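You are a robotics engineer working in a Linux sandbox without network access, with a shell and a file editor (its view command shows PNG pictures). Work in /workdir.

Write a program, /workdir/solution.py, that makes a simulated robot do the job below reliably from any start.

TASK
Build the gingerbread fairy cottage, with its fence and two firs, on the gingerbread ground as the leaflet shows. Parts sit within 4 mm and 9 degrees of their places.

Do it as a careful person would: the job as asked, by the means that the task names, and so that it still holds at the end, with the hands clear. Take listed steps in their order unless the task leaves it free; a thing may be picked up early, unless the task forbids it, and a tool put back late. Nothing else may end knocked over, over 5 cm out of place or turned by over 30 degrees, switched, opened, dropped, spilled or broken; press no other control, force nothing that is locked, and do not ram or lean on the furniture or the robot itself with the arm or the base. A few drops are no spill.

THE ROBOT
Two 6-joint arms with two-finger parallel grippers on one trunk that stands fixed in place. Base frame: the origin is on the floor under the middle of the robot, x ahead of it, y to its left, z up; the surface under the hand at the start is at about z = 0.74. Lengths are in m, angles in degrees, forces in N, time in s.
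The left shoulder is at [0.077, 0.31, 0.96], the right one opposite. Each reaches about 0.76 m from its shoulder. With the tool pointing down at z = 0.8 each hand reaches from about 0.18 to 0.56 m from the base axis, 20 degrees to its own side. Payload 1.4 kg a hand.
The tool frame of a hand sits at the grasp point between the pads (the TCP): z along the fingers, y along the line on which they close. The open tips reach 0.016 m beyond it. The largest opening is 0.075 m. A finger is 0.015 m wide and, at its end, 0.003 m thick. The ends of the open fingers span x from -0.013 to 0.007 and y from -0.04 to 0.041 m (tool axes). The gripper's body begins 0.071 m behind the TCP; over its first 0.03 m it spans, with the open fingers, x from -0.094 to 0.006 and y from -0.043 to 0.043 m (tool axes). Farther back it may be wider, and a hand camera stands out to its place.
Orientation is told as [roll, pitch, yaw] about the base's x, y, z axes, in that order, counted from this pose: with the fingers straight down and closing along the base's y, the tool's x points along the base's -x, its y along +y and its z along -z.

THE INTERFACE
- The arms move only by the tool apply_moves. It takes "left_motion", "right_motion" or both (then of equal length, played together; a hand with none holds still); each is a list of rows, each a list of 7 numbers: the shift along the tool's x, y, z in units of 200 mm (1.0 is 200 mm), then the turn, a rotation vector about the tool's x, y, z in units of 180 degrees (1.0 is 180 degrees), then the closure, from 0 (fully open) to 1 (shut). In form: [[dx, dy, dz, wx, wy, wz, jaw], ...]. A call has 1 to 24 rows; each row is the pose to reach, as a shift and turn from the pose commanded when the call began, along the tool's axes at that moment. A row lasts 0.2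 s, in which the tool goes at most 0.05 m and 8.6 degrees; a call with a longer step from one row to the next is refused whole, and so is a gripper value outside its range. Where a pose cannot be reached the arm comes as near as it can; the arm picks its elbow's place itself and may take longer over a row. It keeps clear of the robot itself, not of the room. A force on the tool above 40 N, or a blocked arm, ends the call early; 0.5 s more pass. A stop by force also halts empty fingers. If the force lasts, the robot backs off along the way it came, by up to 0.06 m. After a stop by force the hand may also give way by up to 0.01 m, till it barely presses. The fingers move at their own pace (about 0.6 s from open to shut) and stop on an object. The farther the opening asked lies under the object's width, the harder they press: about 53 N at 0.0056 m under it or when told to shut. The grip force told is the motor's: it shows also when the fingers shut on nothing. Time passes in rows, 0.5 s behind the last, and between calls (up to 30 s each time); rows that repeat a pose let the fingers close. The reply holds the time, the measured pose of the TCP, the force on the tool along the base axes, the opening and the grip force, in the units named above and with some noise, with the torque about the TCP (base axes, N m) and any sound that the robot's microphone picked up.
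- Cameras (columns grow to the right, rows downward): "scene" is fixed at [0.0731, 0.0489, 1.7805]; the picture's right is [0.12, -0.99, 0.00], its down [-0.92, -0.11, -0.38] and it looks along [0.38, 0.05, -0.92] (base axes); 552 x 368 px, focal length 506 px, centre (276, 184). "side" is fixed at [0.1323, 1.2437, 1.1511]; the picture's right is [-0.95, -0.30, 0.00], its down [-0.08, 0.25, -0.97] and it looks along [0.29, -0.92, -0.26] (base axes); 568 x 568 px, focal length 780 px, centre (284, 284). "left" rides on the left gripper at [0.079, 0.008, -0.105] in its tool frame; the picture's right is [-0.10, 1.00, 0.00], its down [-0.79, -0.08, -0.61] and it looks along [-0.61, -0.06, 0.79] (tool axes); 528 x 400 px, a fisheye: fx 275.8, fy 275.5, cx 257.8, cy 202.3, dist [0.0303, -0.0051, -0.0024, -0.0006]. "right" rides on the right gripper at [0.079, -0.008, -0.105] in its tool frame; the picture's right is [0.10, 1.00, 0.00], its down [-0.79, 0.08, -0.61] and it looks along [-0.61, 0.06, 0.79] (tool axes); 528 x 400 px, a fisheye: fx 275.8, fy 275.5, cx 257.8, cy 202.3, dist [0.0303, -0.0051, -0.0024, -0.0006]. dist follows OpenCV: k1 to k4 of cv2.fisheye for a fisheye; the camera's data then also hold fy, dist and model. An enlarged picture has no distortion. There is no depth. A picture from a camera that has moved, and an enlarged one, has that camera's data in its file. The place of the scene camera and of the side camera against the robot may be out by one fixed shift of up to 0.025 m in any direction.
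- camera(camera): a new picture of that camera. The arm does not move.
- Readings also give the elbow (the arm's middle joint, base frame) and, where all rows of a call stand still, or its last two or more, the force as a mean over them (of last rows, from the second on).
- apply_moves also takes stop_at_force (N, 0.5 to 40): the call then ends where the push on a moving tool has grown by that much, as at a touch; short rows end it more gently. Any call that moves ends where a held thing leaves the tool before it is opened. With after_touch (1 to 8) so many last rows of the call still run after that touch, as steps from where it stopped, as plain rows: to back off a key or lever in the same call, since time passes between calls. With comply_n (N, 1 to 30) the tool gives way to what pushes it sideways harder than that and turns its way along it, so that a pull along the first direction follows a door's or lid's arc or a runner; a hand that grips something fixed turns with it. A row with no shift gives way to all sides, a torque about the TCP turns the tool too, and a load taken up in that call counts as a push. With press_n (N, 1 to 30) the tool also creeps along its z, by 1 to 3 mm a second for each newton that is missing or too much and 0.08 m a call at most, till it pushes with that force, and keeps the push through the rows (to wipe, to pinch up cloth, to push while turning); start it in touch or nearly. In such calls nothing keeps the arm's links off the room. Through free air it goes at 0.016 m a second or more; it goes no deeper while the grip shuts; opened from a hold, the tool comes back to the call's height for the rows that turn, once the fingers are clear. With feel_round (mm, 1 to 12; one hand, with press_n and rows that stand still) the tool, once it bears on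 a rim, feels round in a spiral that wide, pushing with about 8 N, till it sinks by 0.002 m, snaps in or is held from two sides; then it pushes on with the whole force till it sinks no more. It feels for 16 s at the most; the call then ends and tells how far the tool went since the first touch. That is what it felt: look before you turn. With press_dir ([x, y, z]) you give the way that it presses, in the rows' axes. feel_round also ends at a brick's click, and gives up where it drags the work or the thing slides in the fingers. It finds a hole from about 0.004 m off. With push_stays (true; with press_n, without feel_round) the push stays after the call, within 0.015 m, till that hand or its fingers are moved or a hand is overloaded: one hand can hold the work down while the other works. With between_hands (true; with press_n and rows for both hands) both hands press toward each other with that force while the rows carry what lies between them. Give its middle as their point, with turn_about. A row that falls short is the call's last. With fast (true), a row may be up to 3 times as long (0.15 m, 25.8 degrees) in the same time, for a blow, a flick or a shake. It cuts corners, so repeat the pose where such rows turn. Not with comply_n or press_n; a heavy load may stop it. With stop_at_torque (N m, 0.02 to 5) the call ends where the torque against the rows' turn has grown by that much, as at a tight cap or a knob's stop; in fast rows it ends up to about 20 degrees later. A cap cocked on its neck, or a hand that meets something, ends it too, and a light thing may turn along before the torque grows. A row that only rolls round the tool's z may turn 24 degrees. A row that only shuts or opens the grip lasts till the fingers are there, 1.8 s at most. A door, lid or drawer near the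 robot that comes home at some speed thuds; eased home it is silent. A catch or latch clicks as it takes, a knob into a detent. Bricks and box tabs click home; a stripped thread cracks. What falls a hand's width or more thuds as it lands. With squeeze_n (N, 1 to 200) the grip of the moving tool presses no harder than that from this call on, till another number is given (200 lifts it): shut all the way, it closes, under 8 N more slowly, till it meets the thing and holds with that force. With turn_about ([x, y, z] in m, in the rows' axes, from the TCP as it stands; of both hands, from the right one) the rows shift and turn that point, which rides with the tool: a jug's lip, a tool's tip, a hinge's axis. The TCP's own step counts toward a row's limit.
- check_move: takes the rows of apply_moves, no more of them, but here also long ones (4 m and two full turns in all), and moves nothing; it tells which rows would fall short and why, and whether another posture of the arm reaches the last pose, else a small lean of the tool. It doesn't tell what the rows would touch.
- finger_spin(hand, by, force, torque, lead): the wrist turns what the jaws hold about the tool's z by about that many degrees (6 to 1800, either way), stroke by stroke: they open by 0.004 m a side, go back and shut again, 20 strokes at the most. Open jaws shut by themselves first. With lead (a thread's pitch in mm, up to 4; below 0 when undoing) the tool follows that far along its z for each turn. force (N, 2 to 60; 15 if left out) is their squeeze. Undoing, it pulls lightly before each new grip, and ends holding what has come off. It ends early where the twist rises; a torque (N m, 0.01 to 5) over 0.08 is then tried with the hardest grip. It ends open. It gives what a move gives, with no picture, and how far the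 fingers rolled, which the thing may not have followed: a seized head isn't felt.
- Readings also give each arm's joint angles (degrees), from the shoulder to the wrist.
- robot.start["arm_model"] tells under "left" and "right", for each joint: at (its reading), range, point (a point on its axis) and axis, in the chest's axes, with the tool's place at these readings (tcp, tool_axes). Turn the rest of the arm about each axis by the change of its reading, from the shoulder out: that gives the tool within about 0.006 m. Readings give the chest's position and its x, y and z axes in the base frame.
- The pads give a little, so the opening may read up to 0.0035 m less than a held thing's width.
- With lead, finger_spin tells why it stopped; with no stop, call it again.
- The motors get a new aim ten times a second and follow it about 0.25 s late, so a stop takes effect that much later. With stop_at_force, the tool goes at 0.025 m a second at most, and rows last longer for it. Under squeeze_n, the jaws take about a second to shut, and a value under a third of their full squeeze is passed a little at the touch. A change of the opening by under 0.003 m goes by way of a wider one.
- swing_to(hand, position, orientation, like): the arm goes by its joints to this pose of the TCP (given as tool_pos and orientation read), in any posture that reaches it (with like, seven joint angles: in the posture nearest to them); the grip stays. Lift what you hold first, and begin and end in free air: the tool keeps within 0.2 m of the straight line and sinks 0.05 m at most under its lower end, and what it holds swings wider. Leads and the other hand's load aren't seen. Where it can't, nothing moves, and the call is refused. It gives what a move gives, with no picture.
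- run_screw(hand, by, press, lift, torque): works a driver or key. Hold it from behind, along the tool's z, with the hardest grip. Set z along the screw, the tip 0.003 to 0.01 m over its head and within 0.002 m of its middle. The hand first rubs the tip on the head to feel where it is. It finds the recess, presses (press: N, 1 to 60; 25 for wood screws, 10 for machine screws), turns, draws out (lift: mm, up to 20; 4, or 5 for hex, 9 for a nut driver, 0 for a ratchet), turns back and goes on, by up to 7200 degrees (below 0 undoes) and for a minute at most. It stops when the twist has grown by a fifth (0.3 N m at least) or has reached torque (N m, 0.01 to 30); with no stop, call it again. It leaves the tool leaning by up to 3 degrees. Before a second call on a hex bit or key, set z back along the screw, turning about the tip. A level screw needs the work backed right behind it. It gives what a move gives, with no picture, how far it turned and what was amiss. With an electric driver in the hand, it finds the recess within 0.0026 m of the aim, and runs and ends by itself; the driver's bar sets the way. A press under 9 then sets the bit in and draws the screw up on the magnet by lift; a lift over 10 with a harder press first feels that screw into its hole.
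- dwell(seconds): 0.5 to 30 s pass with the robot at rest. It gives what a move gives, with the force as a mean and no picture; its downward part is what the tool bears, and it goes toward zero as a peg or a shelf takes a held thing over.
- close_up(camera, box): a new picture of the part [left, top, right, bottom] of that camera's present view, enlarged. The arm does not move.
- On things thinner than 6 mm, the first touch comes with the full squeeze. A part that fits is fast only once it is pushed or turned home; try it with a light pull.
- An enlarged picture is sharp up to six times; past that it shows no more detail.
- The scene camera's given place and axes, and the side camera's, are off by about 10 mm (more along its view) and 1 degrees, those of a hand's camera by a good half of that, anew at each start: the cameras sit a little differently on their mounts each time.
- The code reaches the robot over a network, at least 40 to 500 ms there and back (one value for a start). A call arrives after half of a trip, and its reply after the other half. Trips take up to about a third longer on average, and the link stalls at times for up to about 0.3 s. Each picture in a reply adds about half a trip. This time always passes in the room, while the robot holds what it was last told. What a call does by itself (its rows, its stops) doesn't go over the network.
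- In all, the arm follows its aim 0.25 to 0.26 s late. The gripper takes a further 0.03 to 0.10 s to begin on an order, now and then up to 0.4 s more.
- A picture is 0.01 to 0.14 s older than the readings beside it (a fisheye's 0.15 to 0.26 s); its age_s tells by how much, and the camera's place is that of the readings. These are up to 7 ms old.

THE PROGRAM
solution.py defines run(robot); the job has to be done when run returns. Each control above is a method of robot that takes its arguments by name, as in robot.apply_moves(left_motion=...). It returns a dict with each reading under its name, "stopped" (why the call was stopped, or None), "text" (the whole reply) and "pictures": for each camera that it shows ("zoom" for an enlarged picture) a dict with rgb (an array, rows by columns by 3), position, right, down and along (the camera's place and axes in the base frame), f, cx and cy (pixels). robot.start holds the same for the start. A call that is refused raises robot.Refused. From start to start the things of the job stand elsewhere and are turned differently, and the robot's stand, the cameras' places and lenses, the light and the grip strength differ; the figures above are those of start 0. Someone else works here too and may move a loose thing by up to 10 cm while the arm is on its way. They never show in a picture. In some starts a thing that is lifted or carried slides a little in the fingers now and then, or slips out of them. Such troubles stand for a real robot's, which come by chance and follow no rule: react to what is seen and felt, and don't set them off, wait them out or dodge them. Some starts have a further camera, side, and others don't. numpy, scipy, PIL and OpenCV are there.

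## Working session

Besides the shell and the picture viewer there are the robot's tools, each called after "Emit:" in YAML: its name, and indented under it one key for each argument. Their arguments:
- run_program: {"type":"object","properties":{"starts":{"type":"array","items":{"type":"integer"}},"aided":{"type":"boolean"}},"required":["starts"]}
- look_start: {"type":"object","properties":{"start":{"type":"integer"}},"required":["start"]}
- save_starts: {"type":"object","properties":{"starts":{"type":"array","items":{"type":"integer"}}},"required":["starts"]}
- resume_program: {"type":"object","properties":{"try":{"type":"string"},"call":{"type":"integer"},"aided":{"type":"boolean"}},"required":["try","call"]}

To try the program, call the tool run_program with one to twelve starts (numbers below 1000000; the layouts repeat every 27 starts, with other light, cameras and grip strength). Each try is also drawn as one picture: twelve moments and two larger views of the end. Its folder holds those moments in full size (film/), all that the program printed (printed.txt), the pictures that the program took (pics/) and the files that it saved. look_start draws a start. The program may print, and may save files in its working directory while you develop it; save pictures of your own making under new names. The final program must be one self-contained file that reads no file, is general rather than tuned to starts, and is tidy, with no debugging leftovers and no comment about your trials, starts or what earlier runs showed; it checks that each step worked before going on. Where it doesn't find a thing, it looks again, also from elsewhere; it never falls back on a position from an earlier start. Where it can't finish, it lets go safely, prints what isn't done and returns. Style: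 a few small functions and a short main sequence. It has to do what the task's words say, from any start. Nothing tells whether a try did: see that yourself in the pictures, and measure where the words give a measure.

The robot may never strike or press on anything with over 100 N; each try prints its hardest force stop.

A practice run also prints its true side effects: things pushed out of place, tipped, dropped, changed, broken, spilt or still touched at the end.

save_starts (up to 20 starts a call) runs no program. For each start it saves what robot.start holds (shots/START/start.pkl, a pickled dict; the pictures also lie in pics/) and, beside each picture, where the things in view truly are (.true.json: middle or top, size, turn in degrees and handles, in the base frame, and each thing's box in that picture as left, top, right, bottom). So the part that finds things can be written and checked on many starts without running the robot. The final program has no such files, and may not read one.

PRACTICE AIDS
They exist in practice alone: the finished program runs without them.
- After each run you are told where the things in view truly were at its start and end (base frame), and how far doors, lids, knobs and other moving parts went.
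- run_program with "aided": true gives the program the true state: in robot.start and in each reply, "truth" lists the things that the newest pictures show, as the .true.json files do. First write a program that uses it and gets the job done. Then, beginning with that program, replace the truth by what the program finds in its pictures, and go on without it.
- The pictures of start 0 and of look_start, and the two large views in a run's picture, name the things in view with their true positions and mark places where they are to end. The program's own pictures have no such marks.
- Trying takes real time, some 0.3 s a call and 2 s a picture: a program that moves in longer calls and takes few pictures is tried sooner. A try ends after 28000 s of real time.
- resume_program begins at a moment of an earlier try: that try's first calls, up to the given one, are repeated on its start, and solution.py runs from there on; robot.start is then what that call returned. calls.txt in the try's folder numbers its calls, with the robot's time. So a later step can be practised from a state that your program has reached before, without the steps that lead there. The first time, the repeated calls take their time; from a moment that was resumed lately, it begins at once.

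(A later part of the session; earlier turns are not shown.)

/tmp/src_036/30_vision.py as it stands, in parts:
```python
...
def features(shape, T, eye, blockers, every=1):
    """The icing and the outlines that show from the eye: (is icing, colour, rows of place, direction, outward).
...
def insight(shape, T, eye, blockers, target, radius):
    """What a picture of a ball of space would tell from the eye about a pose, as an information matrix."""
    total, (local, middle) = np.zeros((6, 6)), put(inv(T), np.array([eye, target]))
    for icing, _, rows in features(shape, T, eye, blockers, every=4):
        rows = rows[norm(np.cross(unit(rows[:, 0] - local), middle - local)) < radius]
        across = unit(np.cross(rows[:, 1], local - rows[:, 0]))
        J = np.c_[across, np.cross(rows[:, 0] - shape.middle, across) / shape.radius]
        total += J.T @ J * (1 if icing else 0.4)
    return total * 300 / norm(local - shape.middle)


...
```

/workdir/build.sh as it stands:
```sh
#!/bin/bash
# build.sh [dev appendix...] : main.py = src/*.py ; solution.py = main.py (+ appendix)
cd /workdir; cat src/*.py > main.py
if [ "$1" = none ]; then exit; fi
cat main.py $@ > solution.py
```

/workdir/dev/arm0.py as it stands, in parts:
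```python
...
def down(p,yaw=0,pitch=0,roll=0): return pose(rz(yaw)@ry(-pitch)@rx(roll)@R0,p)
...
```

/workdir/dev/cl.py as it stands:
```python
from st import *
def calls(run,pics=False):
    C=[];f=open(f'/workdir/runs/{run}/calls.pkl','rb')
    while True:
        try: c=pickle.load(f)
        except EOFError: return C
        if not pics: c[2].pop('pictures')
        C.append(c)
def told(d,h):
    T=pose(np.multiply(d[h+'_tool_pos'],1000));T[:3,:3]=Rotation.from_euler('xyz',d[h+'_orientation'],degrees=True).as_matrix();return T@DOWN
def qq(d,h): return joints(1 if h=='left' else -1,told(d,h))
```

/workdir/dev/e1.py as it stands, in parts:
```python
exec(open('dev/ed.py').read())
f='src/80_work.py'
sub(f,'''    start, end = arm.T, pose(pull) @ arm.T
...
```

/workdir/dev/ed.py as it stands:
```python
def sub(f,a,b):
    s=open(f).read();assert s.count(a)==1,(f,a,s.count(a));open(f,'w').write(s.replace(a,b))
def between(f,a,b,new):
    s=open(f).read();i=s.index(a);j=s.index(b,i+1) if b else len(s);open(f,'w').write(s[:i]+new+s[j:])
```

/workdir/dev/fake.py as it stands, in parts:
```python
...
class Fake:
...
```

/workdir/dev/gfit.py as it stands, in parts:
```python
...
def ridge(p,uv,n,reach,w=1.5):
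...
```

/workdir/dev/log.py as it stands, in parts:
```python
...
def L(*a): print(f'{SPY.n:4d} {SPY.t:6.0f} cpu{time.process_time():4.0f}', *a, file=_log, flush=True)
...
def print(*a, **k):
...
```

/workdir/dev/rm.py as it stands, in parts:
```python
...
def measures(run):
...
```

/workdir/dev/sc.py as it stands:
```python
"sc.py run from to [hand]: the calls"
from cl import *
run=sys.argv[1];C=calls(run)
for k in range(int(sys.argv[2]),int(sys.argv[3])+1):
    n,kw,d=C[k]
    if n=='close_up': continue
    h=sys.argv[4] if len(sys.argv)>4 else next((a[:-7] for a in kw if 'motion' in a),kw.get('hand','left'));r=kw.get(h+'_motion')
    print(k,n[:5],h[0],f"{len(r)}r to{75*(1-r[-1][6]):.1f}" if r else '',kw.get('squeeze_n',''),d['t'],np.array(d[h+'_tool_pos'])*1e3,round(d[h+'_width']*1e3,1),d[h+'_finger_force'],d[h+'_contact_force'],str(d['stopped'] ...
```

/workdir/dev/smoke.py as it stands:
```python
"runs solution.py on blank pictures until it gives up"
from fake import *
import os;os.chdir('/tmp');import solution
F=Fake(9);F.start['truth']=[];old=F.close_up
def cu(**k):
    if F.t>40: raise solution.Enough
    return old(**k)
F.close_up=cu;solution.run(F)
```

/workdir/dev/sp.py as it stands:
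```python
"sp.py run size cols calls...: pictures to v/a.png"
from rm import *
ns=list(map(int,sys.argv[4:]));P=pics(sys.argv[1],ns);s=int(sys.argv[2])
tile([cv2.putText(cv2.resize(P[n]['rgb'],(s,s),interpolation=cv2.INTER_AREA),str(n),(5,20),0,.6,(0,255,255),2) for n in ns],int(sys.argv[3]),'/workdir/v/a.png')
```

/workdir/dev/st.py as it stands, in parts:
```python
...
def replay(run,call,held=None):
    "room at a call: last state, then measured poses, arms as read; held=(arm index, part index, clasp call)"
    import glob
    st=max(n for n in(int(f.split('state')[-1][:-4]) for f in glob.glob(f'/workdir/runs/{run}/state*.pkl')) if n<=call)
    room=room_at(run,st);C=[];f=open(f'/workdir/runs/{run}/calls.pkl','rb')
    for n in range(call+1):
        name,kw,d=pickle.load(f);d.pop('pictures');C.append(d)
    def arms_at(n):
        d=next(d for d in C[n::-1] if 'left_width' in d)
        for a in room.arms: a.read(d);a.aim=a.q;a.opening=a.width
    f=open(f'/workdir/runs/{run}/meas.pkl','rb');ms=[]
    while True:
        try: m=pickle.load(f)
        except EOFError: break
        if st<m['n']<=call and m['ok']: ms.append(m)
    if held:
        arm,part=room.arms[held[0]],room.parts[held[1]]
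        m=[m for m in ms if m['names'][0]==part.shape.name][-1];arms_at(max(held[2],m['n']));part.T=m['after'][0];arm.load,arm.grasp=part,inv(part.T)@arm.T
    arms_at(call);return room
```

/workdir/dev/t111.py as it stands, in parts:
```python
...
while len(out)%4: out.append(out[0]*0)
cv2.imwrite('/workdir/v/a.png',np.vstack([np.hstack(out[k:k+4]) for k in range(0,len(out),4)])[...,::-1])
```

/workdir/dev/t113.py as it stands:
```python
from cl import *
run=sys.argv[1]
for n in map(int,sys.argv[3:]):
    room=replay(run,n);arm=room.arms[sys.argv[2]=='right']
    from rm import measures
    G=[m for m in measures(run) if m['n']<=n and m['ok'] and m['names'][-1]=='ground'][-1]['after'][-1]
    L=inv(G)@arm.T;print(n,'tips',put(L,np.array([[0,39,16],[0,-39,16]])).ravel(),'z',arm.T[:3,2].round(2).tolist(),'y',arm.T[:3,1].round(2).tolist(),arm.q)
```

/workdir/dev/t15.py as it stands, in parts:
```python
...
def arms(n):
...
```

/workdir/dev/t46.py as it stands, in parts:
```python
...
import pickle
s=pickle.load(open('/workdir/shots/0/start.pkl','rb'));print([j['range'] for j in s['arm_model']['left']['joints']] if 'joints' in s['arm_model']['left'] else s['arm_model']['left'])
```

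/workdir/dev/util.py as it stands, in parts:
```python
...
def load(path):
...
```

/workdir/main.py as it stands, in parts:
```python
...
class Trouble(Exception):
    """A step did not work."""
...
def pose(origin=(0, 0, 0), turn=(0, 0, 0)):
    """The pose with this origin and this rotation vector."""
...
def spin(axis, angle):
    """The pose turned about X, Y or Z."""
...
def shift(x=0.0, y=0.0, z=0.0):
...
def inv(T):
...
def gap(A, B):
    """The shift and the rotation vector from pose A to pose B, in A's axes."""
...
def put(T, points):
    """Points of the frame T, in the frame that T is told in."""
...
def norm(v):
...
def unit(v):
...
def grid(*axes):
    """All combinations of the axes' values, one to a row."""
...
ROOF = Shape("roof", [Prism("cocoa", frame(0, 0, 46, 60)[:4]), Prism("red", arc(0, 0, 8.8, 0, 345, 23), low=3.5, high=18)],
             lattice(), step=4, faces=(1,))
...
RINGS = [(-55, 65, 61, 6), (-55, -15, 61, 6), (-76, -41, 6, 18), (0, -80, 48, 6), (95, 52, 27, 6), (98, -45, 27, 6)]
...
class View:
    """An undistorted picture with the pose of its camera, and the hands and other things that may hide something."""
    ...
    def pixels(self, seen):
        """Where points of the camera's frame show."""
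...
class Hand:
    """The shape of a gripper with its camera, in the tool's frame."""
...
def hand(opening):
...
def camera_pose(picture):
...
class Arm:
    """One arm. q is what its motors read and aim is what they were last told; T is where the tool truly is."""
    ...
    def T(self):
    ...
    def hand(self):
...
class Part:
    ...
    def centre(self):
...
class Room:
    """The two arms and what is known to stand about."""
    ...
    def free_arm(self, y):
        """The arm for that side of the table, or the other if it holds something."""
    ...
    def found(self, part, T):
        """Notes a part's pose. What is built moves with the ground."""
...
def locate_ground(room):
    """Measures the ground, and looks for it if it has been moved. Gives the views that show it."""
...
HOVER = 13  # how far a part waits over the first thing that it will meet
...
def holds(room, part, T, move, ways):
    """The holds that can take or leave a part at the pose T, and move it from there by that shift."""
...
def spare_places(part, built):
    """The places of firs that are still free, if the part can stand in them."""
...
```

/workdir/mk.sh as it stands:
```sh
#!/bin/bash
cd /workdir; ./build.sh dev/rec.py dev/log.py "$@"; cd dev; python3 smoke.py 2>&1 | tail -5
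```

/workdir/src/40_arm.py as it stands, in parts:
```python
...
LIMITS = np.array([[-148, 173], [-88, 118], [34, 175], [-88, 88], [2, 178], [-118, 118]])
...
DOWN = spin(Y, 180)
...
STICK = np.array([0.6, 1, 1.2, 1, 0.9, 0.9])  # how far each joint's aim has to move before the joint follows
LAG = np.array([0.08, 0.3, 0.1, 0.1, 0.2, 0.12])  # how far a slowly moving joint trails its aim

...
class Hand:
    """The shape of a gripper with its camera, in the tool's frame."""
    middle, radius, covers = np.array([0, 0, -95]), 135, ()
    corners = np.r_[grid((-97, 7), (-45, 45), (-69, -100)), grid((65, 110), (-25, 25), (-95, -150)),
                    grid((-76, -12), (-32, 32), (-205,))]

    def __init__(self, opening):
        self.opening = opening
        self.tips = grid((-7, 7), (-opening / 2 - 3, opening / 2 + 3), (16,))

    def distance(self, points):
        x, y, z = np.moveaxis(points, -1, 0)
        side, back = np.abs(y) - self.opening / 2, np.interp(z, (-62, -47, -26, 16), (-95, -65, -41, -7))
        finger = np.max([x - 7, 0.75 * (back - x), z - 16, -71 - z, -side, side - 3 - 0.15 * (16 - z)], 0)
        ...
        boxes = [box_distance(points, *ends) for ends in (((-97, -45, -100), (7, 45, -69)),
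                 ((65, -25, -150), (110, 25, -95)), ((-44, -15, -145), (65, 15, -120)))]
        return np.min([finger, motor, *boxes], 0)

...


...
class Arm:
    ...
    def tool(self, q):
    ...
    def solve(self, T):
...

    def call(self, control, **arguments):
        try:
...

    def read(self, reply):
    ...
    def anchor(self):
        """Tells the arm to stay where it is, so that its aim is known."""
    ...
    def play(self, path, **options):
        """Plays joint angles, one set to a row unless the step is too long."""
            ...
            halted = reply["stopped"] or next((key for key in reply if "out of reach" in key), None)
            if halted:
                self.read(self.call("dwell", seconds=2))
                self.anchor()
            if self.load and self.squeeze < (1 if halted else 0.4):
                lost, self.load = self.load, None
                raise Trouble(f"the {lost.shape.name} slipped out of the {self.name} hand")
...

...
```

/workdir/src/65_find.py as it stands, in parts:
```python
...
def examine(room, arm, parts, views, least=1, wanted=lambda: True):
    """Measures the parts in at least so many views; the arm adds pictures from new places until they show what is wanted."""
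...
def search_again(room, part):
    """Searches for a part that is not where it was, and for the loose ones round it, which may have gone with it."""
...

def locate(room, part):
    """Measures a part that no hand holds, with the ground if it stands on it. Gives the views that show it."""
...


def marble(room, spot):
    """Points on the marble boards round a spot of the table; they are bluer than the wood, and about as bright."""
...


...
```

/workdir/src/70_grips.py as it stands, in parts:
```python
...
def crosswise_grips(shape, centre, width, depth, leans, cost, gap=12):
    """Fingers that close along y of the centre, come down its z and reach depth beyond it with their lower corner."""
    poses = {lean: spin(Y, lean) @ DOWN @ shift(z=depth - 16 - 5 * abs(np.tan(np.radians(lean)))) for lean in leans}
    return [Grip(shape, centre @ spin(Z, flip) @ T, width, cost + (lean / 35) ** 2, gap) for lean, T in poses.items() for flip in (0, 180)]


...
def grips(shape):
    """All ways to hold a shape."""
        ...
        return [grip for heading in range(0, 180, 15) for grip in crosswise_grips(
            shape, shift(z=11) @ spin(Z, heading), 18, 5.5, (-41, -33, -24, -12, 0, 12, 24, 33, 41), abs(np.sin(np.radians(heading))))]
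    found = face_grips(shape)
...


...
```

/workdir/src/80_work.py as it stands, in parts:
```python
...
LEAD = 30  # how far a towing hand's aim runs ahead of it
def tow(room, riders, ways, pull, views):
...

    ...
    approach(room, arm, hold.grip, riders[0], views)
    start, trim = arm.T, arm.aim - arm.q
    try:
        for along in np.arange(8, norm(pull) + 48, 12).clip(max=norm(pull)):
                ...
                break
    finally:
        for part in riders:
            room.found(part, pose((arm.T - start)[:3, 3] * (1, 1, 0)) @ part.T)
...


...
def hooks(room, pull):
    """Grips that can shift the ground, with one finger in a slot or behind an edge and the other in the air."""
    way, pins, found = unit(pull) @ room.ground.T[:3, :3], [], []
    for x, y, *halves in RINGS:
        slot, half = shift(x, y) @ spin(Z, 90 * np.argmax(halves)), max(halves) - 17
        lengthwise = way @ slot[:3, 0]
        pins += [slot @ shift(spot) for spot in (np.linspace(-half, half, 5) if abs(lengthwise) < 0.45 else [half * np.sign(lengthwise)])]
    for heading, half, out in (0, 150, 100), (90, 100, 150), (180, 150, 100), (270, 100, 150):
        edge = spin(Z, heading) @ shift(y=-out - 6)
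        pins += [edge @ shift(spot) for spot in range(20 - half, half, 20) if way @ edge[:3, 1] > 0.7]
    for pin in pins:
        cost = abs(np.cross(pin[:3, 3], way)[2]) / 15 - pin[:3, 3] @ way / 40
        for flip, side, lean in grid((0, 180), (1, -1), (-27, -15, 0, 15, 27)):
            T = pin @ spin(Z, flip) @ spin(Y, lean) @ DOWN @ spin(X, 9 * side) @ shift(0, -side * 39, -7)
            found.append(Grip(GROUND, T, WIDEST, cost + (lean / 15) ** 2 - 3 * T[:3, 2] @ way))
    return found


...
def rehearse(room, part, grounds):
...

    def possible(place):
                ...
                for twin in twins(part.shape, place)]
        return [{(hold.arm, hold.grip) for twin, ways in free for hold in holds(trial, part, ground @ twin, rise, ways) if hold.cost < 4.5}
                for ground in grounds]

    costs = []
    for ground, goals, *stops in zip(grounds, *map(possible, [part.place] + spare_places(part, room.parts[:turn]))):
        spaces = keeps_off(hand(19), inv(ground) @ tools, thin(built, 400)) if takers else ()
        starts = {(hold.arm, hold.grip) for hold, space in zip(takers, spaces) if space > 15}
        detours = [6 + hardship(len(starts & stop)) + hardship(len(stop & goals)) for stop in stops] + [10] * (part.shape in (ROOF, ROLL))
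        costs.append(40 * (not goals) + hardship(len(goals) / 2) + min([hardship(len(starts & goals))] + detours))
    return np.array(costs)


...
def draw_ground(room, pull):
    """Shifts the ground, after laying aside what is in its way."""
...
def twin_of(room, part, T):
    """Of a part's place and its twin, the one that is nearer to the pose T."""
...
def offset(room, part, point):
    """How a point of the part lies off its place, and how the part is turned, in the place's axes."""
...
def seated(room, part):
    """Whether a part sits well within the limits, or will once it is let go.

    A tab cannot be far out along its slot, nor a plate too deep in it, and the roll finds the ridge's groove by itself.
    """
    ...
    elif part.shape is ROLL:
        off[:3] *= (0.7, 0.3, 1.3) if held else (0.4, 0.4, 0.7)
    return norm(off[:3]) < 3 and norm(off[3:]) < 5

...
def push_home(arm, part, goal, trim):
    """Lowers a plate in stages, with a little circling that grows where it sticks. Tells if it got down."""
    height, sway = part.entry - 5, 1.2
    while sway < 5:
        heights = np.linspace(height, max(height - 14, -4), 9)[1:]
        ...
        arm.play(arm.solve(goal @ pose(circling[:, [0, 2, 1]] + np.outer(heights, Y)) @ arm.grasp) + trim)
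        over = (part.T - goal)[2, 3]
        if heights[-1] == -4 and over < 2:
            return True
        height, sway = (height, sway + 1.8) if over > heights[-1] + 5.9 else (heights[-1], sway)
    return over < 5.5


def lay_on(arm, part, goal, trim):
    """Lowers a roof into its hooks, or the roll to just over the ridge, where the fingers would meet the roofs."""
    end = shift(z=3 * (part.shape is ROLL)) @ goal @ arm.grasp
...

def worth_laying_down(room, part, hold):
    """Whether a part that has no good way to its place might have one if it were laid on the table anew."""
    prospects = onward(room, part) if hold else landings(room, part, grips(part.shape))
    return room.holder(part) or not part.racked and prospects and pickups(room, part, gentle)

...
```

```bash
cd /workdir; (cd dev; python3 t113.py 050_start73 left 456 480 500; python3 t113.py 050_start73 right 456 480 500); python3 - <<'E'
exec(open('dev/ed.py').read())
# A: slip threshold
sub('src/40_arm.py','''            if halted:
                self.read(self.call("dwell", seconds=2))
                self.anchor()
            if self.load and self.squeeze < (1 if halted else 0.4):
''','''            if halted or self.load and self.squeeze < SLACK:
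                self.read(self.call("dwell", seconds=2))
            if halted:
                self.anchor()
            if self.load and self.squeeze < SLACK:
''')
sub('src/40_arm.py','''STICK =''','''SLACK = 0.35  # empty fingers show less force than this
STICK =''')
sub('src/40_arm.py','''    def call(self, control''','''    def give(self, way):
        """How the joints yield to a push on the tool that moves it a millimetre along the way."""
        levers = (self.tool(self.q + np.eye(6)) - self.T)[:, :3, 3] @ way
        return SOFTNESS * levers / (SOFTNESS @ levers ** 2)

    def call(self, control''')
sub('src/40_arm.py','''LAG = np''','''SOFTNESS = np.array([1, 1, 1, 8, 8, 8])  # how far each joint yields to the same torque
LAG = np''')
# B: insight
sub('src/30_vision.py','''    for icing, _, rows in features(shape, T, eye, blockers, every=4):''','''    for icing, colour, rows in features(shape, T, eye, blockers, every=4):''')
sub('src/30_vision.py','''        total += J.T @ J * (1 if icing else 0.4)''','''        facing = np.einsum("ni,ni->n", rows[:, 2], unit(local - rows[:, 0]))
        total += J.T * (np.interp(facing, (0.2, 0.5), (0, 1)) if icing else 0.02 if colour == "fir" else 0.4) @ J''')
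sub('src/30_vision.py','''    """What a picture of a ball of space would tell from the eye about a pose, as an information matrix."""''','''    """What a picture of a ball of space would tell from the eye about a pose, as an information matrix.

    Icing counts less at a glancing angle, and a fir's outline hardly at all, for it is green on green.
    """''')
# C: locate tries the place
between('src/65_find.py','def locate(room, part)','def marble','''def look_at(room, part):
    """Measures a part where it is presumed, with the ground if it stands on it. Gives the views that show it, if any do."""
    on_ground = norm(offset(room, part, part.shape.middle)[:3]) < 35
    arm, parts, views = room.free_arm(part.centre[1]), [part] + [room.ground] * bool(on_ground), []
    if not examine(room, arm, parts, views, least=len(parts)):
        return []
    if on_ground and not seated(room, part):  # a second opinion, before a hand is laid on the cottage
        examine(room, arm, parts, views, least=len(views) + 1)
    return views


def locate(room, part):
    """Measures a part that no hand holds: where it was, else in its place if that is near, else anywhere. Gives the views."""
    last, views = part.T, look_at(room, part)
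    if not views and norm(offset(room, part, part.shape.middle)[:3]) < part.entry + 2 * HOVER:
        part.T = room.ground.T @ twin_of(room, part, last)
        views = look_at(room, part)
    if not views:
        part.T = last
        search_again(room, part)
        views = look_at(room, part)
    if not views:
        raise Trouble(f"the {part.shape.name} cannot be made out")
    return views


''')
# D: push_home
between('src/80_work.py','        over = (part.T - goal)[2, 3]','    return over < 5.5','''        over = (part.T - goal)[2, 3]
        if heights[-1] == -4 and over < 2:
            return True
        if over > heights[-1] + 5.9:
            sway += 1.3
            trim += arm.solve(pose(-0.7 * (part.T - goal)[:3, 3] * (1, 1, 0)) @ arm.T) - arm.q
        else:
            height = heights[-1]
''')
sub('src/80_work.py','''    height, sway = part.entry - 5, 1.2
''','''    height, sway, trim = part.entry - 5, 1.2, trim.copy()
''')
sub('src/80_work.py','''with a little circling that grows where it sticks. Tells if it got down.''','''with a little circling; where it sticks, that grows and the aim is mended. Tells if it got down.''')
# E
sub('src/80_work.py','''def worth_laying_down(room, part, hold):''','''def worth_laying_down(room, part, hold, whim):''')
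sub('src/80_work.py','''or not part.racked and prospects and''','''or (whim > 1 or not part.racked) and prospects and''')
sub('src/80_work.py','''worth_laying_down(room, part, hold):
        if not''','''worth_laying_down(room, part, hold, whim):
        if not''')
# H
sub('src/80_work.py','''        off[:3] *= (0.7, 0.3, 1.3) if held else (0.4, 0.4, 0.7)
''','''        off[:3] *= (0.7, 0.3, 1.8) if held else (0.4, 0.4, 0.7)
    elif held:
        off[:3] *= 0.8, 1.8, 0.8
''')
sub('src/80_work.py','''    A tab cannot be far out along its slot, nor a plate too deep in it, and the roll finds the ridge's groove by itself.''','''    A tab cannot be far out along its slot, nor a plate too deep in it. Roofs and roll settle by themselves, except along the ridge.''')
# F
between('src/80_work.py','    start, trim = arm.T, arm.aim - arm.q\n','    finally:\n        for part in riders','''    start, way, trim, lead, done = arm.T, unit(pull), (arm.aim - arm.q) / 2, 0, 0
    try:
        while done < norm(pull) - 4:
            ahead = min(done + 12, norm(pull))
            aim = arm.solve(pose(ahead * way) @ start) + trim + lead * arm.give(way)
            arm.play([np.clip(aim, *LIMITS.T)], stop_at_force=15)
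            done = (arm.T - start)[:3, 3] @ way
            trim += 0.5 * (arm.solve(pose(done * way) @ start) - arm.q)
            lead += 0.6 * (ahead - done)
            if lead > 2.5 * LEAD:
                raise Trouble(f"the {riders[0].shape.name} does not come along")
''')
E
cat dev/exp8.py | head -30; ls runs/050_start24/state* runs/050_start73/state* | head -50 | tr '\n' ' '; grep STATE runs/050_start73/log.txt | head -3
```

```text
456 tips [-158.1  -78.1  -10.1 -235.1  -81.3    1.7] z [0.17, -0.24, -0.95] y [-0.98, -0.11, -0.15] [  5.1  74.2  37.7  54.1  74.8 103.2]
480 tips [10.7 98.4 -8.1 13.6 20.9  0.4] z [0.23, 0.19, -0.96] y [0.32, -0.94, -0.11] [  50.7   46.2   92.5   39.   104.6 -109.8]
500 tips [-156.1  -73.6   -9.8 -232.4  -78.     5.8] z [0.25, -0.19, -0.95] y [-0.95, -0.25, -0.2] [ -3.   48.1  89.3  26.   76.2 103.4]
456 tips [209.4 474.5 310.4 224.2 549.9 323.6] z [0.27, -0.2, -0.94] y [0.12, 0.98, -0.17] [-34.5 -10.3  85.9  79.1  90.4 -29.6]
480 tips [272.5 443.4 312.2 303.7 513.7 325.4] z [0.27, -0.2, -0.94] y [0.12, 0.98, -0.17] [-34.5 -10.3  85.9  79.1  90.5 -29.5]
500 tips [229.1 514.  311.9 254.  586.7 325.1] z [0.27, -0.2, -0.94] y [0.12, 0.98, -0.17] [-34.5 -10.4  86.   79.1  90.4 -29.5]
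def raw(arm, openings, dz=0, **k):
    rows = [[0, 0, dz / 200, 0, 0, 0] + [1 - o / 75] for o in openings]
    if dz: rows[-1][2] = 0
    r = arm.robot.apply_moves(**{arm.name + '_motion': rows}, **k); arm.opening = openings[-1]; arm.read(r)
    if r['stopped']: arm.aim = arm.q
    return bool(r['stopped'])
METHODS = dict(E=lambda a, o: raw(a, [26]) | raw(a, [o]) | raw(a, [o] * 2), G=lambda a, o: raw(a, [38]) | raw(a, [o]) | raw(a, [o] * 2),
               H=lambda a, o: raw(a, [26]) | raw(a, [o + 0.5]) | raw(a, [o + 0.5] * 2))
def assemble(room):
    Arm.clasp = lambda arm, w: setattr(arm, 'squeeze', 5) or setattr(arm, 'width', 7)
    k = int(room.ground.T[0, 3] > 420) * 2
    for part in sorted(room.parts, key=lambda p: p.centre[0]):
        if part.shape in (ROOF, ROLL): continue
        try:
            views = locate(room, part)
            hs = holds(room, part, part.T, 5, [g for g in grips(part.shape) if g.width == 7])
            if not hs: continue
            hold = min(hs, key=lambda h: h.cost + h.grip.cost); arm = hold.arm
            room.park(room.other(arm)); grasp(room, hold, part, views); k += 1
            out = f'{part.shape.name[:4]} {arm.name[0]}'; o = 5.7
            if k % 3 == 0:
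                for n in range(3):
                    raw(arm, [19], squeeze_n=200); stop = raw(arm, [0] * 8, squeeze_n=2 + k // 3 % 2 * 5); out += f" Q{2 + k // 3 % 2 * 5}:{arm.width * 10:.0f}/{arm.squeeze:.0f}{'!' * stop}"
                raw(arm, [19], squeeze_n=200)
            else:
              for n in range(18):
                name = 'EGH'[(k + n) % 3]; stop = METHODS[name](arm, o); out += f" {name}{arm.squeeze:.0f}{'!' * stop}"
                if arm.squeeze < 1.5 or stop:
                    o -= 1.3; out += f'({arm.width:.1f}) |'
                    if o < 4: break
runs/050_start24/state127.pkl runs/050_start24/state131.pkl runs/050_start24/state136.pkl runs/050_start24/state187.pkl runs/050_start24/state191.pkl runs/050_start24/state195.pkl runs/050_start24/state235.pkl runs/050_start24/state301.pkl runs/050_start24/state33.pkl runs/050_start24/state337.pkl runs/050_start24/state367.pkl runs/050_start24/state408.pkl runs/050_start24/state412.pkl runs/050_start24/state416.pkl runs/050_start24/state420.pkl runs/050_start24/state424.pkl runs/050_start24/state450.pkl runs/050_start24/state454.pkl runs/050_start24/state458.pkl runs/050_start24/state462.pkl runs/050_start24/state489.pkl runs/050_start24/state493.pkl runs/050_start24/state518.pkl runs/050_start24/state545.pkl runs/050_start24/state628.pkl runs/050_start24/state707.pkl runs/050_start24/state71.pkl runs/050_start24/state711.pkl runs/050_start24/state853.pkl runs/050_start24/state887.pkl runs/050_start24/state891.pkl runs/050_start24/state893.pkl runs/050_start24/state897.pkl runs/050_start24/state901.pkl runs/050_start24/state905.pkl runs/050_start24/state909.pkl runs/050_start24/state913.pkl runs/050_start24/state917.pkl runs/050_start24/state921.pkl runs/050_start24/state925.pkl runs/050_start24/state929.pkl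 runs/050_start24/state99.pkl runs/050_start73/state138.pkl runs/050_start73/state166.pkl runs/050_start73/state196.pkl runs/050_start73/state200.pkl runs/050_start73/state205.pkl runs/050_start73/state236.pkl runs/050_start73/state240.pkl runs/050_start73/state244.pkl   32     66 cpu   8 STATE learnt
  88    152 cpu  21 STATE surveyed
 138    261 cpu  86 STATE drawn
```

```bash
cd /workdir/dev; cat > t114.py <<'E'
from st import *
s=pickle.load(open('/workdir/shots/0/start.pkl','rb'));p=s['pictures']['side']
room=M.Room(Fake(0));arm=room.arms[0]
v=View(p,camera_pose(p),arm.T[:3,3]);K=4
im=cv2.resize(p['rgb'],None,fx=K,fy=K,interpolation=cv2.INTER_CUBIC)
im=np.uint8(255*(im/255)**0.6)
def px(P): return (v.pixels(put(inv(v.T)@arm.T,np.array(P,float)))+0.5)*K
for x,y in px(Hand.corners): cv2.circle(im,(int(x),int(y)),4,(255,0,0),-1)
for x,y in px(hand(75).tips): cv2.circle(im,(int(x),int(y)),4,(0,255,0),-1)
for x,y in px([[79,8,-105]]): cv2.circle(im,(int(x),int(y)),5,(255,255,0),-1)
c=px([[0,0,-90]])[0].astype(int)
cv2.imwrite('/workdir/v/a.png',im[max(c[1]-500,0):c[1]+500,max(c[0]-520,0):c[0]+520,::-1])
E
python3 t114.py
```

```text
(no output)
```

View /workdir/v/a.png

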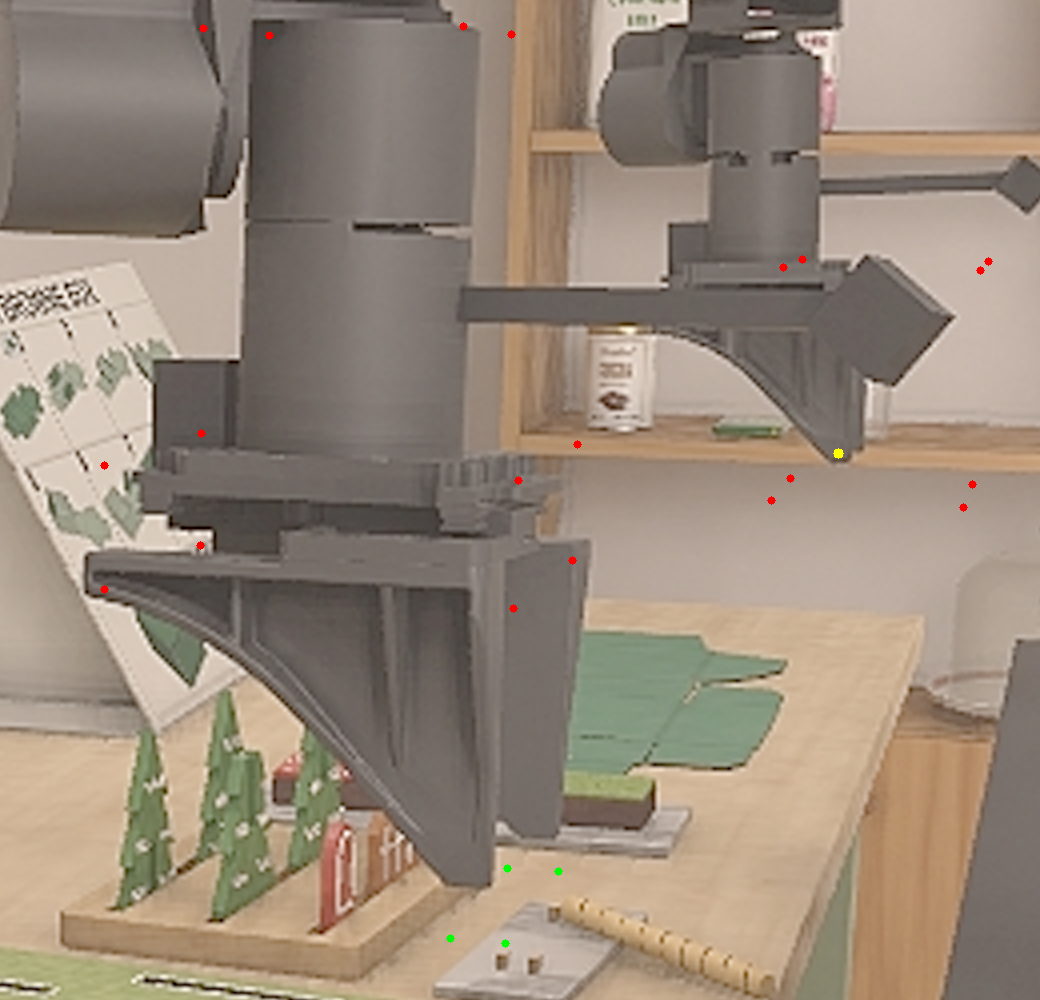

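```bash
cd /workdir; python3 - <<'E'
exec(open('dev/ed.py').read())
sub('src/40_arm.py','''    corners = np.r_[grid((-97, 7), (-45, 45), (-69, -100)), grid((65, 110), (-25, 25), (-95, -150)),
                    grid((-76, -12), (-32, 32), (-205,))]''','''    corners = np.r_[grid((-97, 7), (-45, 45), (-69, -100)), grid((70, 92), (-15, 15), (-109,)), grid((109,), (-15, 15), (-128, -145)),
                    grid((-76, -12), (-32, 32), (-205,))]''')
sub('src/40_arm.py','((65, -25, -150), (110, 25, -95))','((66, -20, -148), (111, 20, -104))')
sub('src/70_grips.py','''    poses = {lean: spin(Y, lean) @ DOWN @ shift(z=depth''','''    poses = {lean: shift(-lean / 13) @ spin(Y, lean) @ DOWN @ shift(z=depth''')
sub('src/70_grips.py','(-41, -33, -24, -12, 0, 12, 24, 33, 41)','(-48, -41, -33, -24, -12, 0, 12, 24, 33, 41)')
between('src/80_work.py','    way, pins, found = unit(pull)','        for flip, side, lean in grid','''    way, pins, found = unit(pull) @ room.ground.T[:3, :3], [], []
    for x, y, *halves in RINGS:
        slot, half = shift(x, y) @ spin(Z, 90 * np.argmax(halves)), max(halves) - 17
        skew = way @ slot[:3, 0]
        pins += [(slot @ shift(half * np.sign(skew)), 0)] + [(slot @ shift(spot), skew) for spot in np.linspace(-half, half, 5)]
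    for heading, half, out in (0, 150, 100), (90, 100, 150), (180, 150, 100), (270, 100, 150):
        edge = spin(Z, heading) @ shift(y=-out - 6)
        pins += [(edge @ shift(spot), way @ edge[:3, 0]) for spot in range(20 - half, half, 20) if way @ edge[:3, 1] > 0]
    for pin, skew in filter(lambda pin: abs(pin[1]) < 0.55, pins):  # askew, the finger slides along what it pushes
        cost = abs(np.cross(pin[:3, 3], way)[2]) / 12 - pin[:3, 3] @ way / 50 + 25 * skew ** 2
''')
sub('src/80_work.py','- 3 * T[:3, 2] @ way))','- 2 * T[:3, 2] @ way))')
E
./build.sh none; cd dev; python3 - <<'E'
from st import *
for g in M.grips(ROOF)[:2]: print(g.T[:3,2].round(2).tolist(), put(g.T,Hand.corners)[:,2].min(), put(g.T,hand(18).tips))
E
python3 t103.py 050_start73 389
```

```text
[0.74, 0.0, -0.67] 26.307507643350238 [[  8.3 -12.   16.2]
 [  8.3  12.   16.2]
 [ -1.  -12.    5.8]
 [ -1.   12.    5.8]]
[-0.74, 0.0, -0.67] 26.307507643350238 [[ -8.3  12.   16.2]
 [ -8.3 -12.   16.2]
 [  1.   12.    5.8]
 [  1.  -12.    5.8]]
[381.  125.7] -178.49649710804763 (array([ 335.8, -369.7]), array([686.2, 507.5])) [ 335.8 -282.8] [435.3 507.5]
[('roof', [383.0, 296.0]), ('roof', [388.0, 447.0]), ('ridge', [557.0, -106.0]), ('forke', [542.0, -228.0]), ('forke', [542.0, -330.0]), ('point', [591.0, -227.0]), ('point', [594.0, -334.0])]
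        -34   -14     6    26    46    66    86   106   126   146   166   186   206   226   246   266   286
  335    1     1     0     0     0     0     0     0     0     0     0    10    10    10    10    10    10 
  355    5     3     1     1     1     3     1     0     0     0     0    10    10    10    10    10    10 
  371    6*    6*   12*    9*    9*    3*    3*    2     2     1*    1    10    10    10    10    10    10 
  375    6    10    12    94     9     5     5     3     2     2     1    10    10    10    10    10    10 
  391   12*   94*   94*   94*   94*   94*   15*    5     5     3*    3    12    11    11    11    12    12 
  395   17    94    94    94    94    94    94    15     5     5     3    12    12    11    12    12    12 
  411   94*   94*   94*   94*   94*   94*   94*   94*   94*   94    94    14    14    13    13    13    13 
  415   94    94    94    94    94    94    94    94    94    94    94    94    17    17    14    14    14 
  431   94*   94*   94*   94*   94*   94*   94*   94*   94*   94    94    94    94    94    94    94    94 
  435   94    94    94    94    94    94    94    94    94    94    94    94    94    94    94    94    94 
  451   94*   94*   94*   94*   94*   94*   94*   94*   94*   94    94    94    94    94    94    94    94 
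  455   94    94    94    94    94    94    94    94    94    94    94    94    94    94    94    94    94 
```

```bash
cd /workdir; python3 - <<'E'
exec(open('dev/ed.py').read())
sub('src/80_work.py','''        return [{(hold.arm, hold.grip) for twin, ways in free for hold in holds(trial, part, ground @ twin, rise, ways) if hold.cost < 4.5}
                for ground in grounds]

    costs = []
    for ground, goals, *stops in zip(grounds, *map(possible, [part.place] + spare_places(part, room.parts[:turn]))):
''','''        return [[hold for twin, ways in free for hold in holds(trial, part, ground @ twin, rise, ways)] for ground in grounds]

    costs = []
    for ground, *found in zip(grounds, *map(possible, [part.place] + spare_places(part, room.parts[:turn]))):
        goals, *stops = [{(hold.arm, hold.grip) for hold in each if hold.cost < 4.5} for each in found]
''')
sub('src/80_work.py','40 * (not goals)','40 * (not found[0])')
E
cat > dev/exp9.py <<'E'
def bring_near(room):
    for pull in (-60, 0), (60, 0), (-50, 25), (0, -40), (45, 20):
        pull = np.r_[pull, 0.]; before = room.ground.T
        try: draw_ground(room, pull)
        except Trouble as e: _print(e)
        locate_ground(room); _print(SPY.n, pull[:2], (room.ground.T - before)[:2, 3], gap(before, room.ground.T)[5].round())
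def assemble(room): pass
E
cat >> dev/log.py <<'E'
_play = Arm.play
def _play2(arm, path, **k):
    _play(arm, path, **k)
    if 'stop_at_force' in k: L('    tow', arm.T[:3, 3], 'F', SPY.last[arm.name + '_contact_force'], arm.aim - arm.q)
Arm.play = _play2
E
./mk.sh dev/exp9.py
```

```text
end t=47 calls=17 cpu=1 built=0 
```

Emit:
run_program:
  starts: [24,73]
  aided: true

```text
start 24: the program ran to its end; ended at 325 s after 197 calls; force stops 0; side effects: none; picture: runs/051_start24/film.png
truly, at the start (base frame, m): gingerbread ground middle [0.48, 0.148, 0.751], turned 93.0 degrees; doorway gable middle [0.52, 0.496, 0.811], turned -87.0 degrees; window gable middle [0.57, 0.499, 0.811], turned -87.0 degrees; cottage door middle [0.457, -0.106, 0.775], turned -87.0 degrees; cottage fence middle [0.463, -0.203, 0.771], turned -87.0 degrees; cottage wall middle [0.416, 0.491, 0.776], turned -87.0 degrees; forked fir half middle [0.507, -0.113, 0.788], turned -87.0 degrees; pointed fir half middle [0.557, -0.11, 0.792], turned -87.0 degrees; cottage wall middle [0.465, 0.493, 0.776], turned -87.0 degrees; forked fir half middle [0.514, -0.217, 0.788], turned -87.0 degrees; pointed fir half middle [0.563, -0.214, 0.792], turned -87.0 degrees; cottage roof middle [0.276, 0.56, 0.76], turned 147.0 degrees; cottage roof middle [0.266, 0.295, 0.757], turned 101.0 degrees; wafer ridge roll middle [0.277, 0.067, 0.746], turned -143.0 degrees; marble roof board middle [0.288, 0.47, 0.744], turned -90.0 degrees; moss brownie middle [0.338, -0.38, 0.758], turned -90.0 degrees
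truly, at the end (base frame, m): gingerbread ground middle [0.536, 0.138, 0.751], turned 96.0 degrees; doorway gable middle [0.52, 0.496, 0.811], turned -87.0 degrees; window gable middle [0.57, 0.499, 0.811], turned -87.0 degrees; cottage door middle [0.457, -0.106, 0.775], turned -87.0 degrees; cottage fence middle [0.463, -0.203, 0.771], turned -87.0 degrees; cottage wall middle [0.416, 0.491, 0.776], turned -87.0 degrees; forked fir half middle [0.507, -0.113, 0.788], turned -87.0 degrees; pointed fir half middle [0.557, -0.11, 0.792], turned -87.0 degrees; cottage wall middle [0.465, 0.493, 0.776], turned -87.0 degrees; forked fir half middle [0.514, -0.217, 0.788], turned -87.0 degrees; pointed fir half middle [0.563, -0.214, 0.792], turned -87.0 degrees; cottage roof middle [0.276, 0.56, 0.76], turned 147.0 degrees; cottage roof middle [0.265, 0.295, 0.757], turned 100.0 degrees; wafer ridge roll middle [0.277, 0.067, 0.746], turned -143.0 degrees; marble roof board middle [0.288, 0.47, 0.744], turned -90.0 degrees; moss brownie middle [0.338, -0.38, 0.758], turned -90.0 degrees
truly, parts that move: green brownie box right front ear turns from 90 (shut) to 0 (open) degrees: -0 at the start, -0 to -0 on the way, -0 at the end
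the roof slipped out of the left hand
97 [-60.   0.] [1.3 0.2] -0.0
121 [60.  0.] [58.1 -0.7] -0.0
149 [-50.  25.] [-49.6  13.9] 0.0
171 [  0. -40.] [ -2.7 -36.3] 4.0
196 [45. 20.] [47.2 15.9] -1.0
end t=325 calls=197 cpu=19 built=0

start 73: the program ran to its end; ended at 278 s after 193 calls; force stops 0; side effects: none; picture: runs/051_start73/film.png
truly, at the start (base frame, m): gingerbread ground middle [0.525, 0.088, 0.751], turned -178.0 degrees; doorway gable middle [0.619, 0.328, 0.811], turned -106.0 degrees; window gable middle [0.667, 0.315, 0.811], turned -106.0 degrees; cottage door middle [0.492, -0.213, 0.775], turned -91.0 degrees; cottage fence middle [0.491, -0.31, 0.771], turned -91.0 degrees; cottage wall middle [0.518, 0.357, 0.776], turned -106.0 degrees; forked fir half middle [0.542, -0.224, 0.788], turned -91.0 degrees; pointed fir half middle [0.592, -0.224, 0.792], turned -91.0 degrees; cottage wall middle [0.567, 0.343, 0.776], turned -106.0 degrees; forked fir half middle [0.541, -0.328, 0.788], turned -91.0 degrees; pointed fir half middle [0.591, -0.328, 0.792], turned -91.0 degrees; cottage roof middle [0.391, 0.445, 0.76], turned -3.0 degrees; cottage roof middle [0.383, 0.296, 0.76], turned -3.0 degrees; wafer ridge roll middle [0.553, -0.104, 0.746], turned 113.0 degrees; moss brownie middle [0.438, -0.48, 0.758], turned -90.0 degrees; marble roof board middle [0.387, 0.37, 0.744], turned -93.0 degrees
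truly, at the end (base frame, m): gingerbread ground middle [0.521, 0.089, 0.751], turned -177.0 degrees; doorway gable middle [0.619, 0.328, 0.811], turned -106.0 degrees; window gable middle [0.667, 0.315, 0.811], turned -106.0 degrees; cottage door middle [0.492, -0.213, 0.775], turned -91.0 degrees; cottage fence middle [0.491, -0.31, 0.771], turned -91.0 degrees; cottage wall middle [0.518, 0.357, 0.776], turned -106.0 degrees; forked fir half middle [0.542, -0.224, 0.788], turned -91.0 degrees; pointed fir half middle [0.592, -0.224, 0.792], turned -91.0 degrees; cottage wall middle [0.567, 0.343, 0.776], turned -106.0 degrees; forked fir half middle [0.541, -0.328, 0.788], turned -91.0 degrees; pointed fir half middle [0.591, -0.328, 0.792], turned -91.0 degrees; cottage roof middle [0.391, 0.445, 0.76], turned -3.0 degrees; cottage roof middle [0.383, 0.296, 0.76], turned -3.0 degrees; wafer ridge roll middle [0.553, -0.104, 0.746], turned 113.0 degrees; moss brownie middle [0.438, -0.48, 0.758], turned -90.0 degrees; marble roof board middle [0.387, 0.37, 0.744], turned -93.0 degrees
106 [-60.   0.] [-63.5   7.3] 3.0
127 [60.  0.] [61.2 -5. ] -1.0
150 [-50.  25.] [-43.   24.2] -2.0
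169 [  0. -40.] [ -1.2 -46.1] -1.0
192 [45. 20.] [42.6 20.2] 1.0
end t=278 calls=193 cpu=19 built=0
```

```bash
cd /workdir; for r in 24 73; do grep -E " tow |towed|stroke" runs/051_start$r/log.txt | sed 's/cpu *[0-9]* //; s/  */ /g; s/\[ /[/g' | awk '/stroke/{printf "S%s:%s ", $5, $NF; next} /towed/{print ""; next} {gsub(/[\[\],]/,""); printf "(%.0f %.0f %.0f) ", $8,$9,$10}'; done; ./lg 051_start24 | head -16; cd dev; python3 sc.py 051_start24 85 95 left
```

```text
S2.7:0.2] S2.5:0.9] (-3 0 1) (-2 -0 3) (-2 -1 5) (-3 -1 4) (-4 -1 2) (-4 -0 1) (-7 2 4) (-7 1 2) (-7 1 1) (-11 3 4) (-4 -2 4) (-8 0 5) (-7 -1 4) 
S-0.7:-0.3] (5 -2 -1) (5 -2 -1) (10 -2 -1) (6 -2 0) (2 -1 1) (12 -2 -2) (7 -0 5) (8 -0 3) (5 -1 4) (6 -1 5) (6 -2 2) (8 -1 5) (6 -1 8) (4 -0 10) (6 -0 9) (8 -1 10) (7 -0 10) 
S-8.5:4.7] S0.5:0.8] S1.1:0.6] S1.2:1.0] (-2 2 1) (-2 3 0) (-1 4 1) (-3 6 1) (-2 6 1) (-3 8 2) (-2 5 3) (-1 4 1) 
S-8.1:5.8] S-8.4:6.2] S-0.3:0.5] S0.3:1.4] (-6 0 3) (-4 -1 4) (0 -3 4) (0 -4 2) (-2 -3 2) (-7 -1 2) (-5 -1 4) (-7 1 5) (-10 -0 4) (-8 -1 2) 
S2.8:0.0] (5 -2 2) (4 -1 1) (2 -0 -1) (4 0 -0) (-1 1 1) (4 -0 1) (3 0 0) (4 -0 2) (6 -2 2) (8 -2 1) (6 -0 3) (5 1 3) 
S0.9:1.9] (-4 1 1) (-2 -2 2) (-4 0 -1) (-4 1 1) (-4 1 2) (-1 -3 1) (-7 4 2) (-6 2 1) (-8 3 1) (-6 0 0) 
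S0.0:-0.2] (6 -3 1) (2 -2 0) (3 -2 0) (3 -2 2) (5 -3 2) (-0 -2 2) (5 -3 2) (3 -2 1) (8 -4 2) (5 -4 3) (6 -3 3) (6 -3 4) 
S1.2:-0.2] (-2 4 1) (-2 3 -0) (0 4 1) (0 4 1) (2 6 1) (-3 3 0) (-4 6 2) (3 2 1) 
S-7.7:6.5] S-0.4:0.9] S1.1:0.6] S1.4:0.5] (-1 -1 1) (-4 0 4) (-2 -3 4) (-7 -0 5) (-6 -1 5) (-2 -4 5) (-8 -1 4) (-7 -1 5) (-9 2 6) 
 83 150 STATE surveyed
 85 154 measure True [85] roof [0.8] moved [0.1 1.8 1.1 0.2 0 0.1]
 88 159 measure True [85, 88] roof [0.79 0.77] moved [-0.4 -2.1 -1.5 -0.2 0 -0.1]
 91 164 stroke passed 2.7 sq 30.2/0 tool [0.4 -1.8 2.7 0.5 0.2 0.3] F [-0.5, 1.1, 0.2]
 92 168 clasp 18 -> 17.3 8.5
 97 176 measure True [97] ground [0.75] moved [0.1 -1.3 -0.9 -0.1 0 -0.1]
 99 179 measure True [99] ground [0.82] moved [1.1 -0.1 -0.1 0 0 0.3]
 101 182 measure True [99, 101] ground [0.81 0.64] moved [-0.6 1 -0.3 0 -0.1 -0.1]
 104 188 stroke passed 2.5 sq 74.4/0 tool [1.1 -0.5 2.5 -0.1 0.2 0.1] F [-0.9, -0.7, 0.9]
 105 189 tow [416.6 155.4 771.7] F [-3.4, 0.5, 1.4] [-0.3 0.5 -0.4 -1.4 0.3 -0.3]
 106 190 tow [417.5 154.8 771.8] F [-2.3, -0.3, 3.2] [-0.5 0.4 -0.3 -3.3 0.9 -0.6]
 107 191 tow [417.8 154.8 771.5] F [-1.9, -0.8, 4.8] [-0.6 0.1 -0.1 -5.1 1.3 -0.8]
 108 192 tow [418 154.8 771.7] F [-3.2, -1.3, 3.9] [-0.6 0 -0.2 -6.6 1.8 -0.9]
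 109 193 tow [418.2 155 771.7] F [-4.1, -1.1, 1.7] [-0.7 -0.2 -0.2 -8.1 2.3 -1.1]
 110 194 tow [427.6 153.4 772.5] F [-4.1, -0.5, 1.4] [-0.6 -0.3 -0.6 -7.1 2.1 -1.]
 111 195 tow [436.9 153.3 771.6] F [-6.7, 2.2, 3.6] [-0.7 0 -1.2 -6.6 1.9 -1.2]
86 apply l   156.8 [317.7 286.7 859.3] 74.8 0.0 [-1.2, 0.4, 0.2]  
87 apply l 7r to30.0  158.8 [264.2 295.4 804.4] 30.2 0.0 [1.5, -0.9, -0.6]  
89 apply l 2r to30.0  160.2 [265.6 294.6 803.4] 30.2 0.1 [0.2, 0.3, 0.0]  
90 apply l 3r to30.0  161.4 [266.4 294.9 783.4] 30.2 0.1 [-0.1, 0.8, 0.9]  
91 apply l 12r to30.0  164.5 [264.1 297.3 769.6] 30.2 0.2 [-0.5, 1.1, 0.2]  
92 apply l 10r to15.0 7 167.7 [265.1 297.8 769.8] 17.3 8.5 [1.1, -0.2, 0.4]  
93 apply l 5r to15.0  170.0 [263.3 298.5 804.9] 14.3 0.1 [0.6, 0.5, 0.1] stopped in row 5 (left hand): the held thing left the tool;  
94 dwell l   172.6 [263.3 298.5 804.9] 14.3 0.0 [0.0, -0.4, 0.0]  
95 swing l   173.5 [263.3 298.5 804.9] 14.3 0.1 [-0.3, -0.5, 0.0]  
```

```bash
cd /workdir/dev; python3 sp.py 051_start24 500 3 85 88 97; python3 - <<'E'
from rm import *
ms=measures('051_start24');T=ms[1]['after'][0];print(T[:3,3],T[:3,2].round(3).tolist())
for n in 91,92,93:
    room=replay('051_start24',n);a=room.arms[0];print(put(inv(T)@a.T,hand(12).tips).ravel(),(inv(T)@a.T)[:3,2].round(2).tolist())
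E
```

```text
[266.8 296.3 747.9] [0.0, -0.093, 0.996]
[-6.5 11.   2.9 -6.6 -7.   2.7  7.5 10.9  3.   7.4 -7.1  2.8] [0.0, 0.01, -1.0]
[-6.1  9.8  3.  -6.1 -8.2  2.9  7.9  9.8  3.1  7.9 -8.2  3. ] [0.01, 0.0, -1.0]
[-2.2 11.1 37.9 -2.2 -6.9 37.7 11.8 11.  38.  11.8 -7.  37.8] [0.01, 0.01, -1.0]
```

View /workdir/v/a.png

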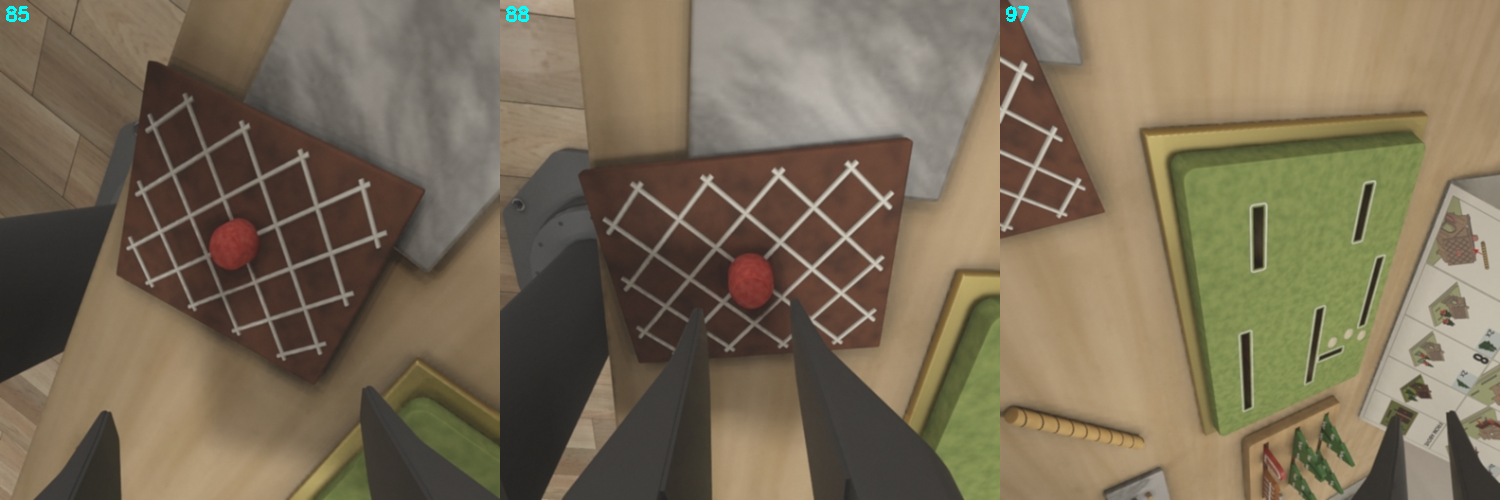

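```bash
cd /workdir; rm -rf runs/03[0-6]* runs/04[2-9]*; df -h /workdir | tail -1; ./mk.sh
```

```text
/dev/vda        252G  7.9G   74G  10% /
end t=47 calls=17 cpu=1 built=0 
```

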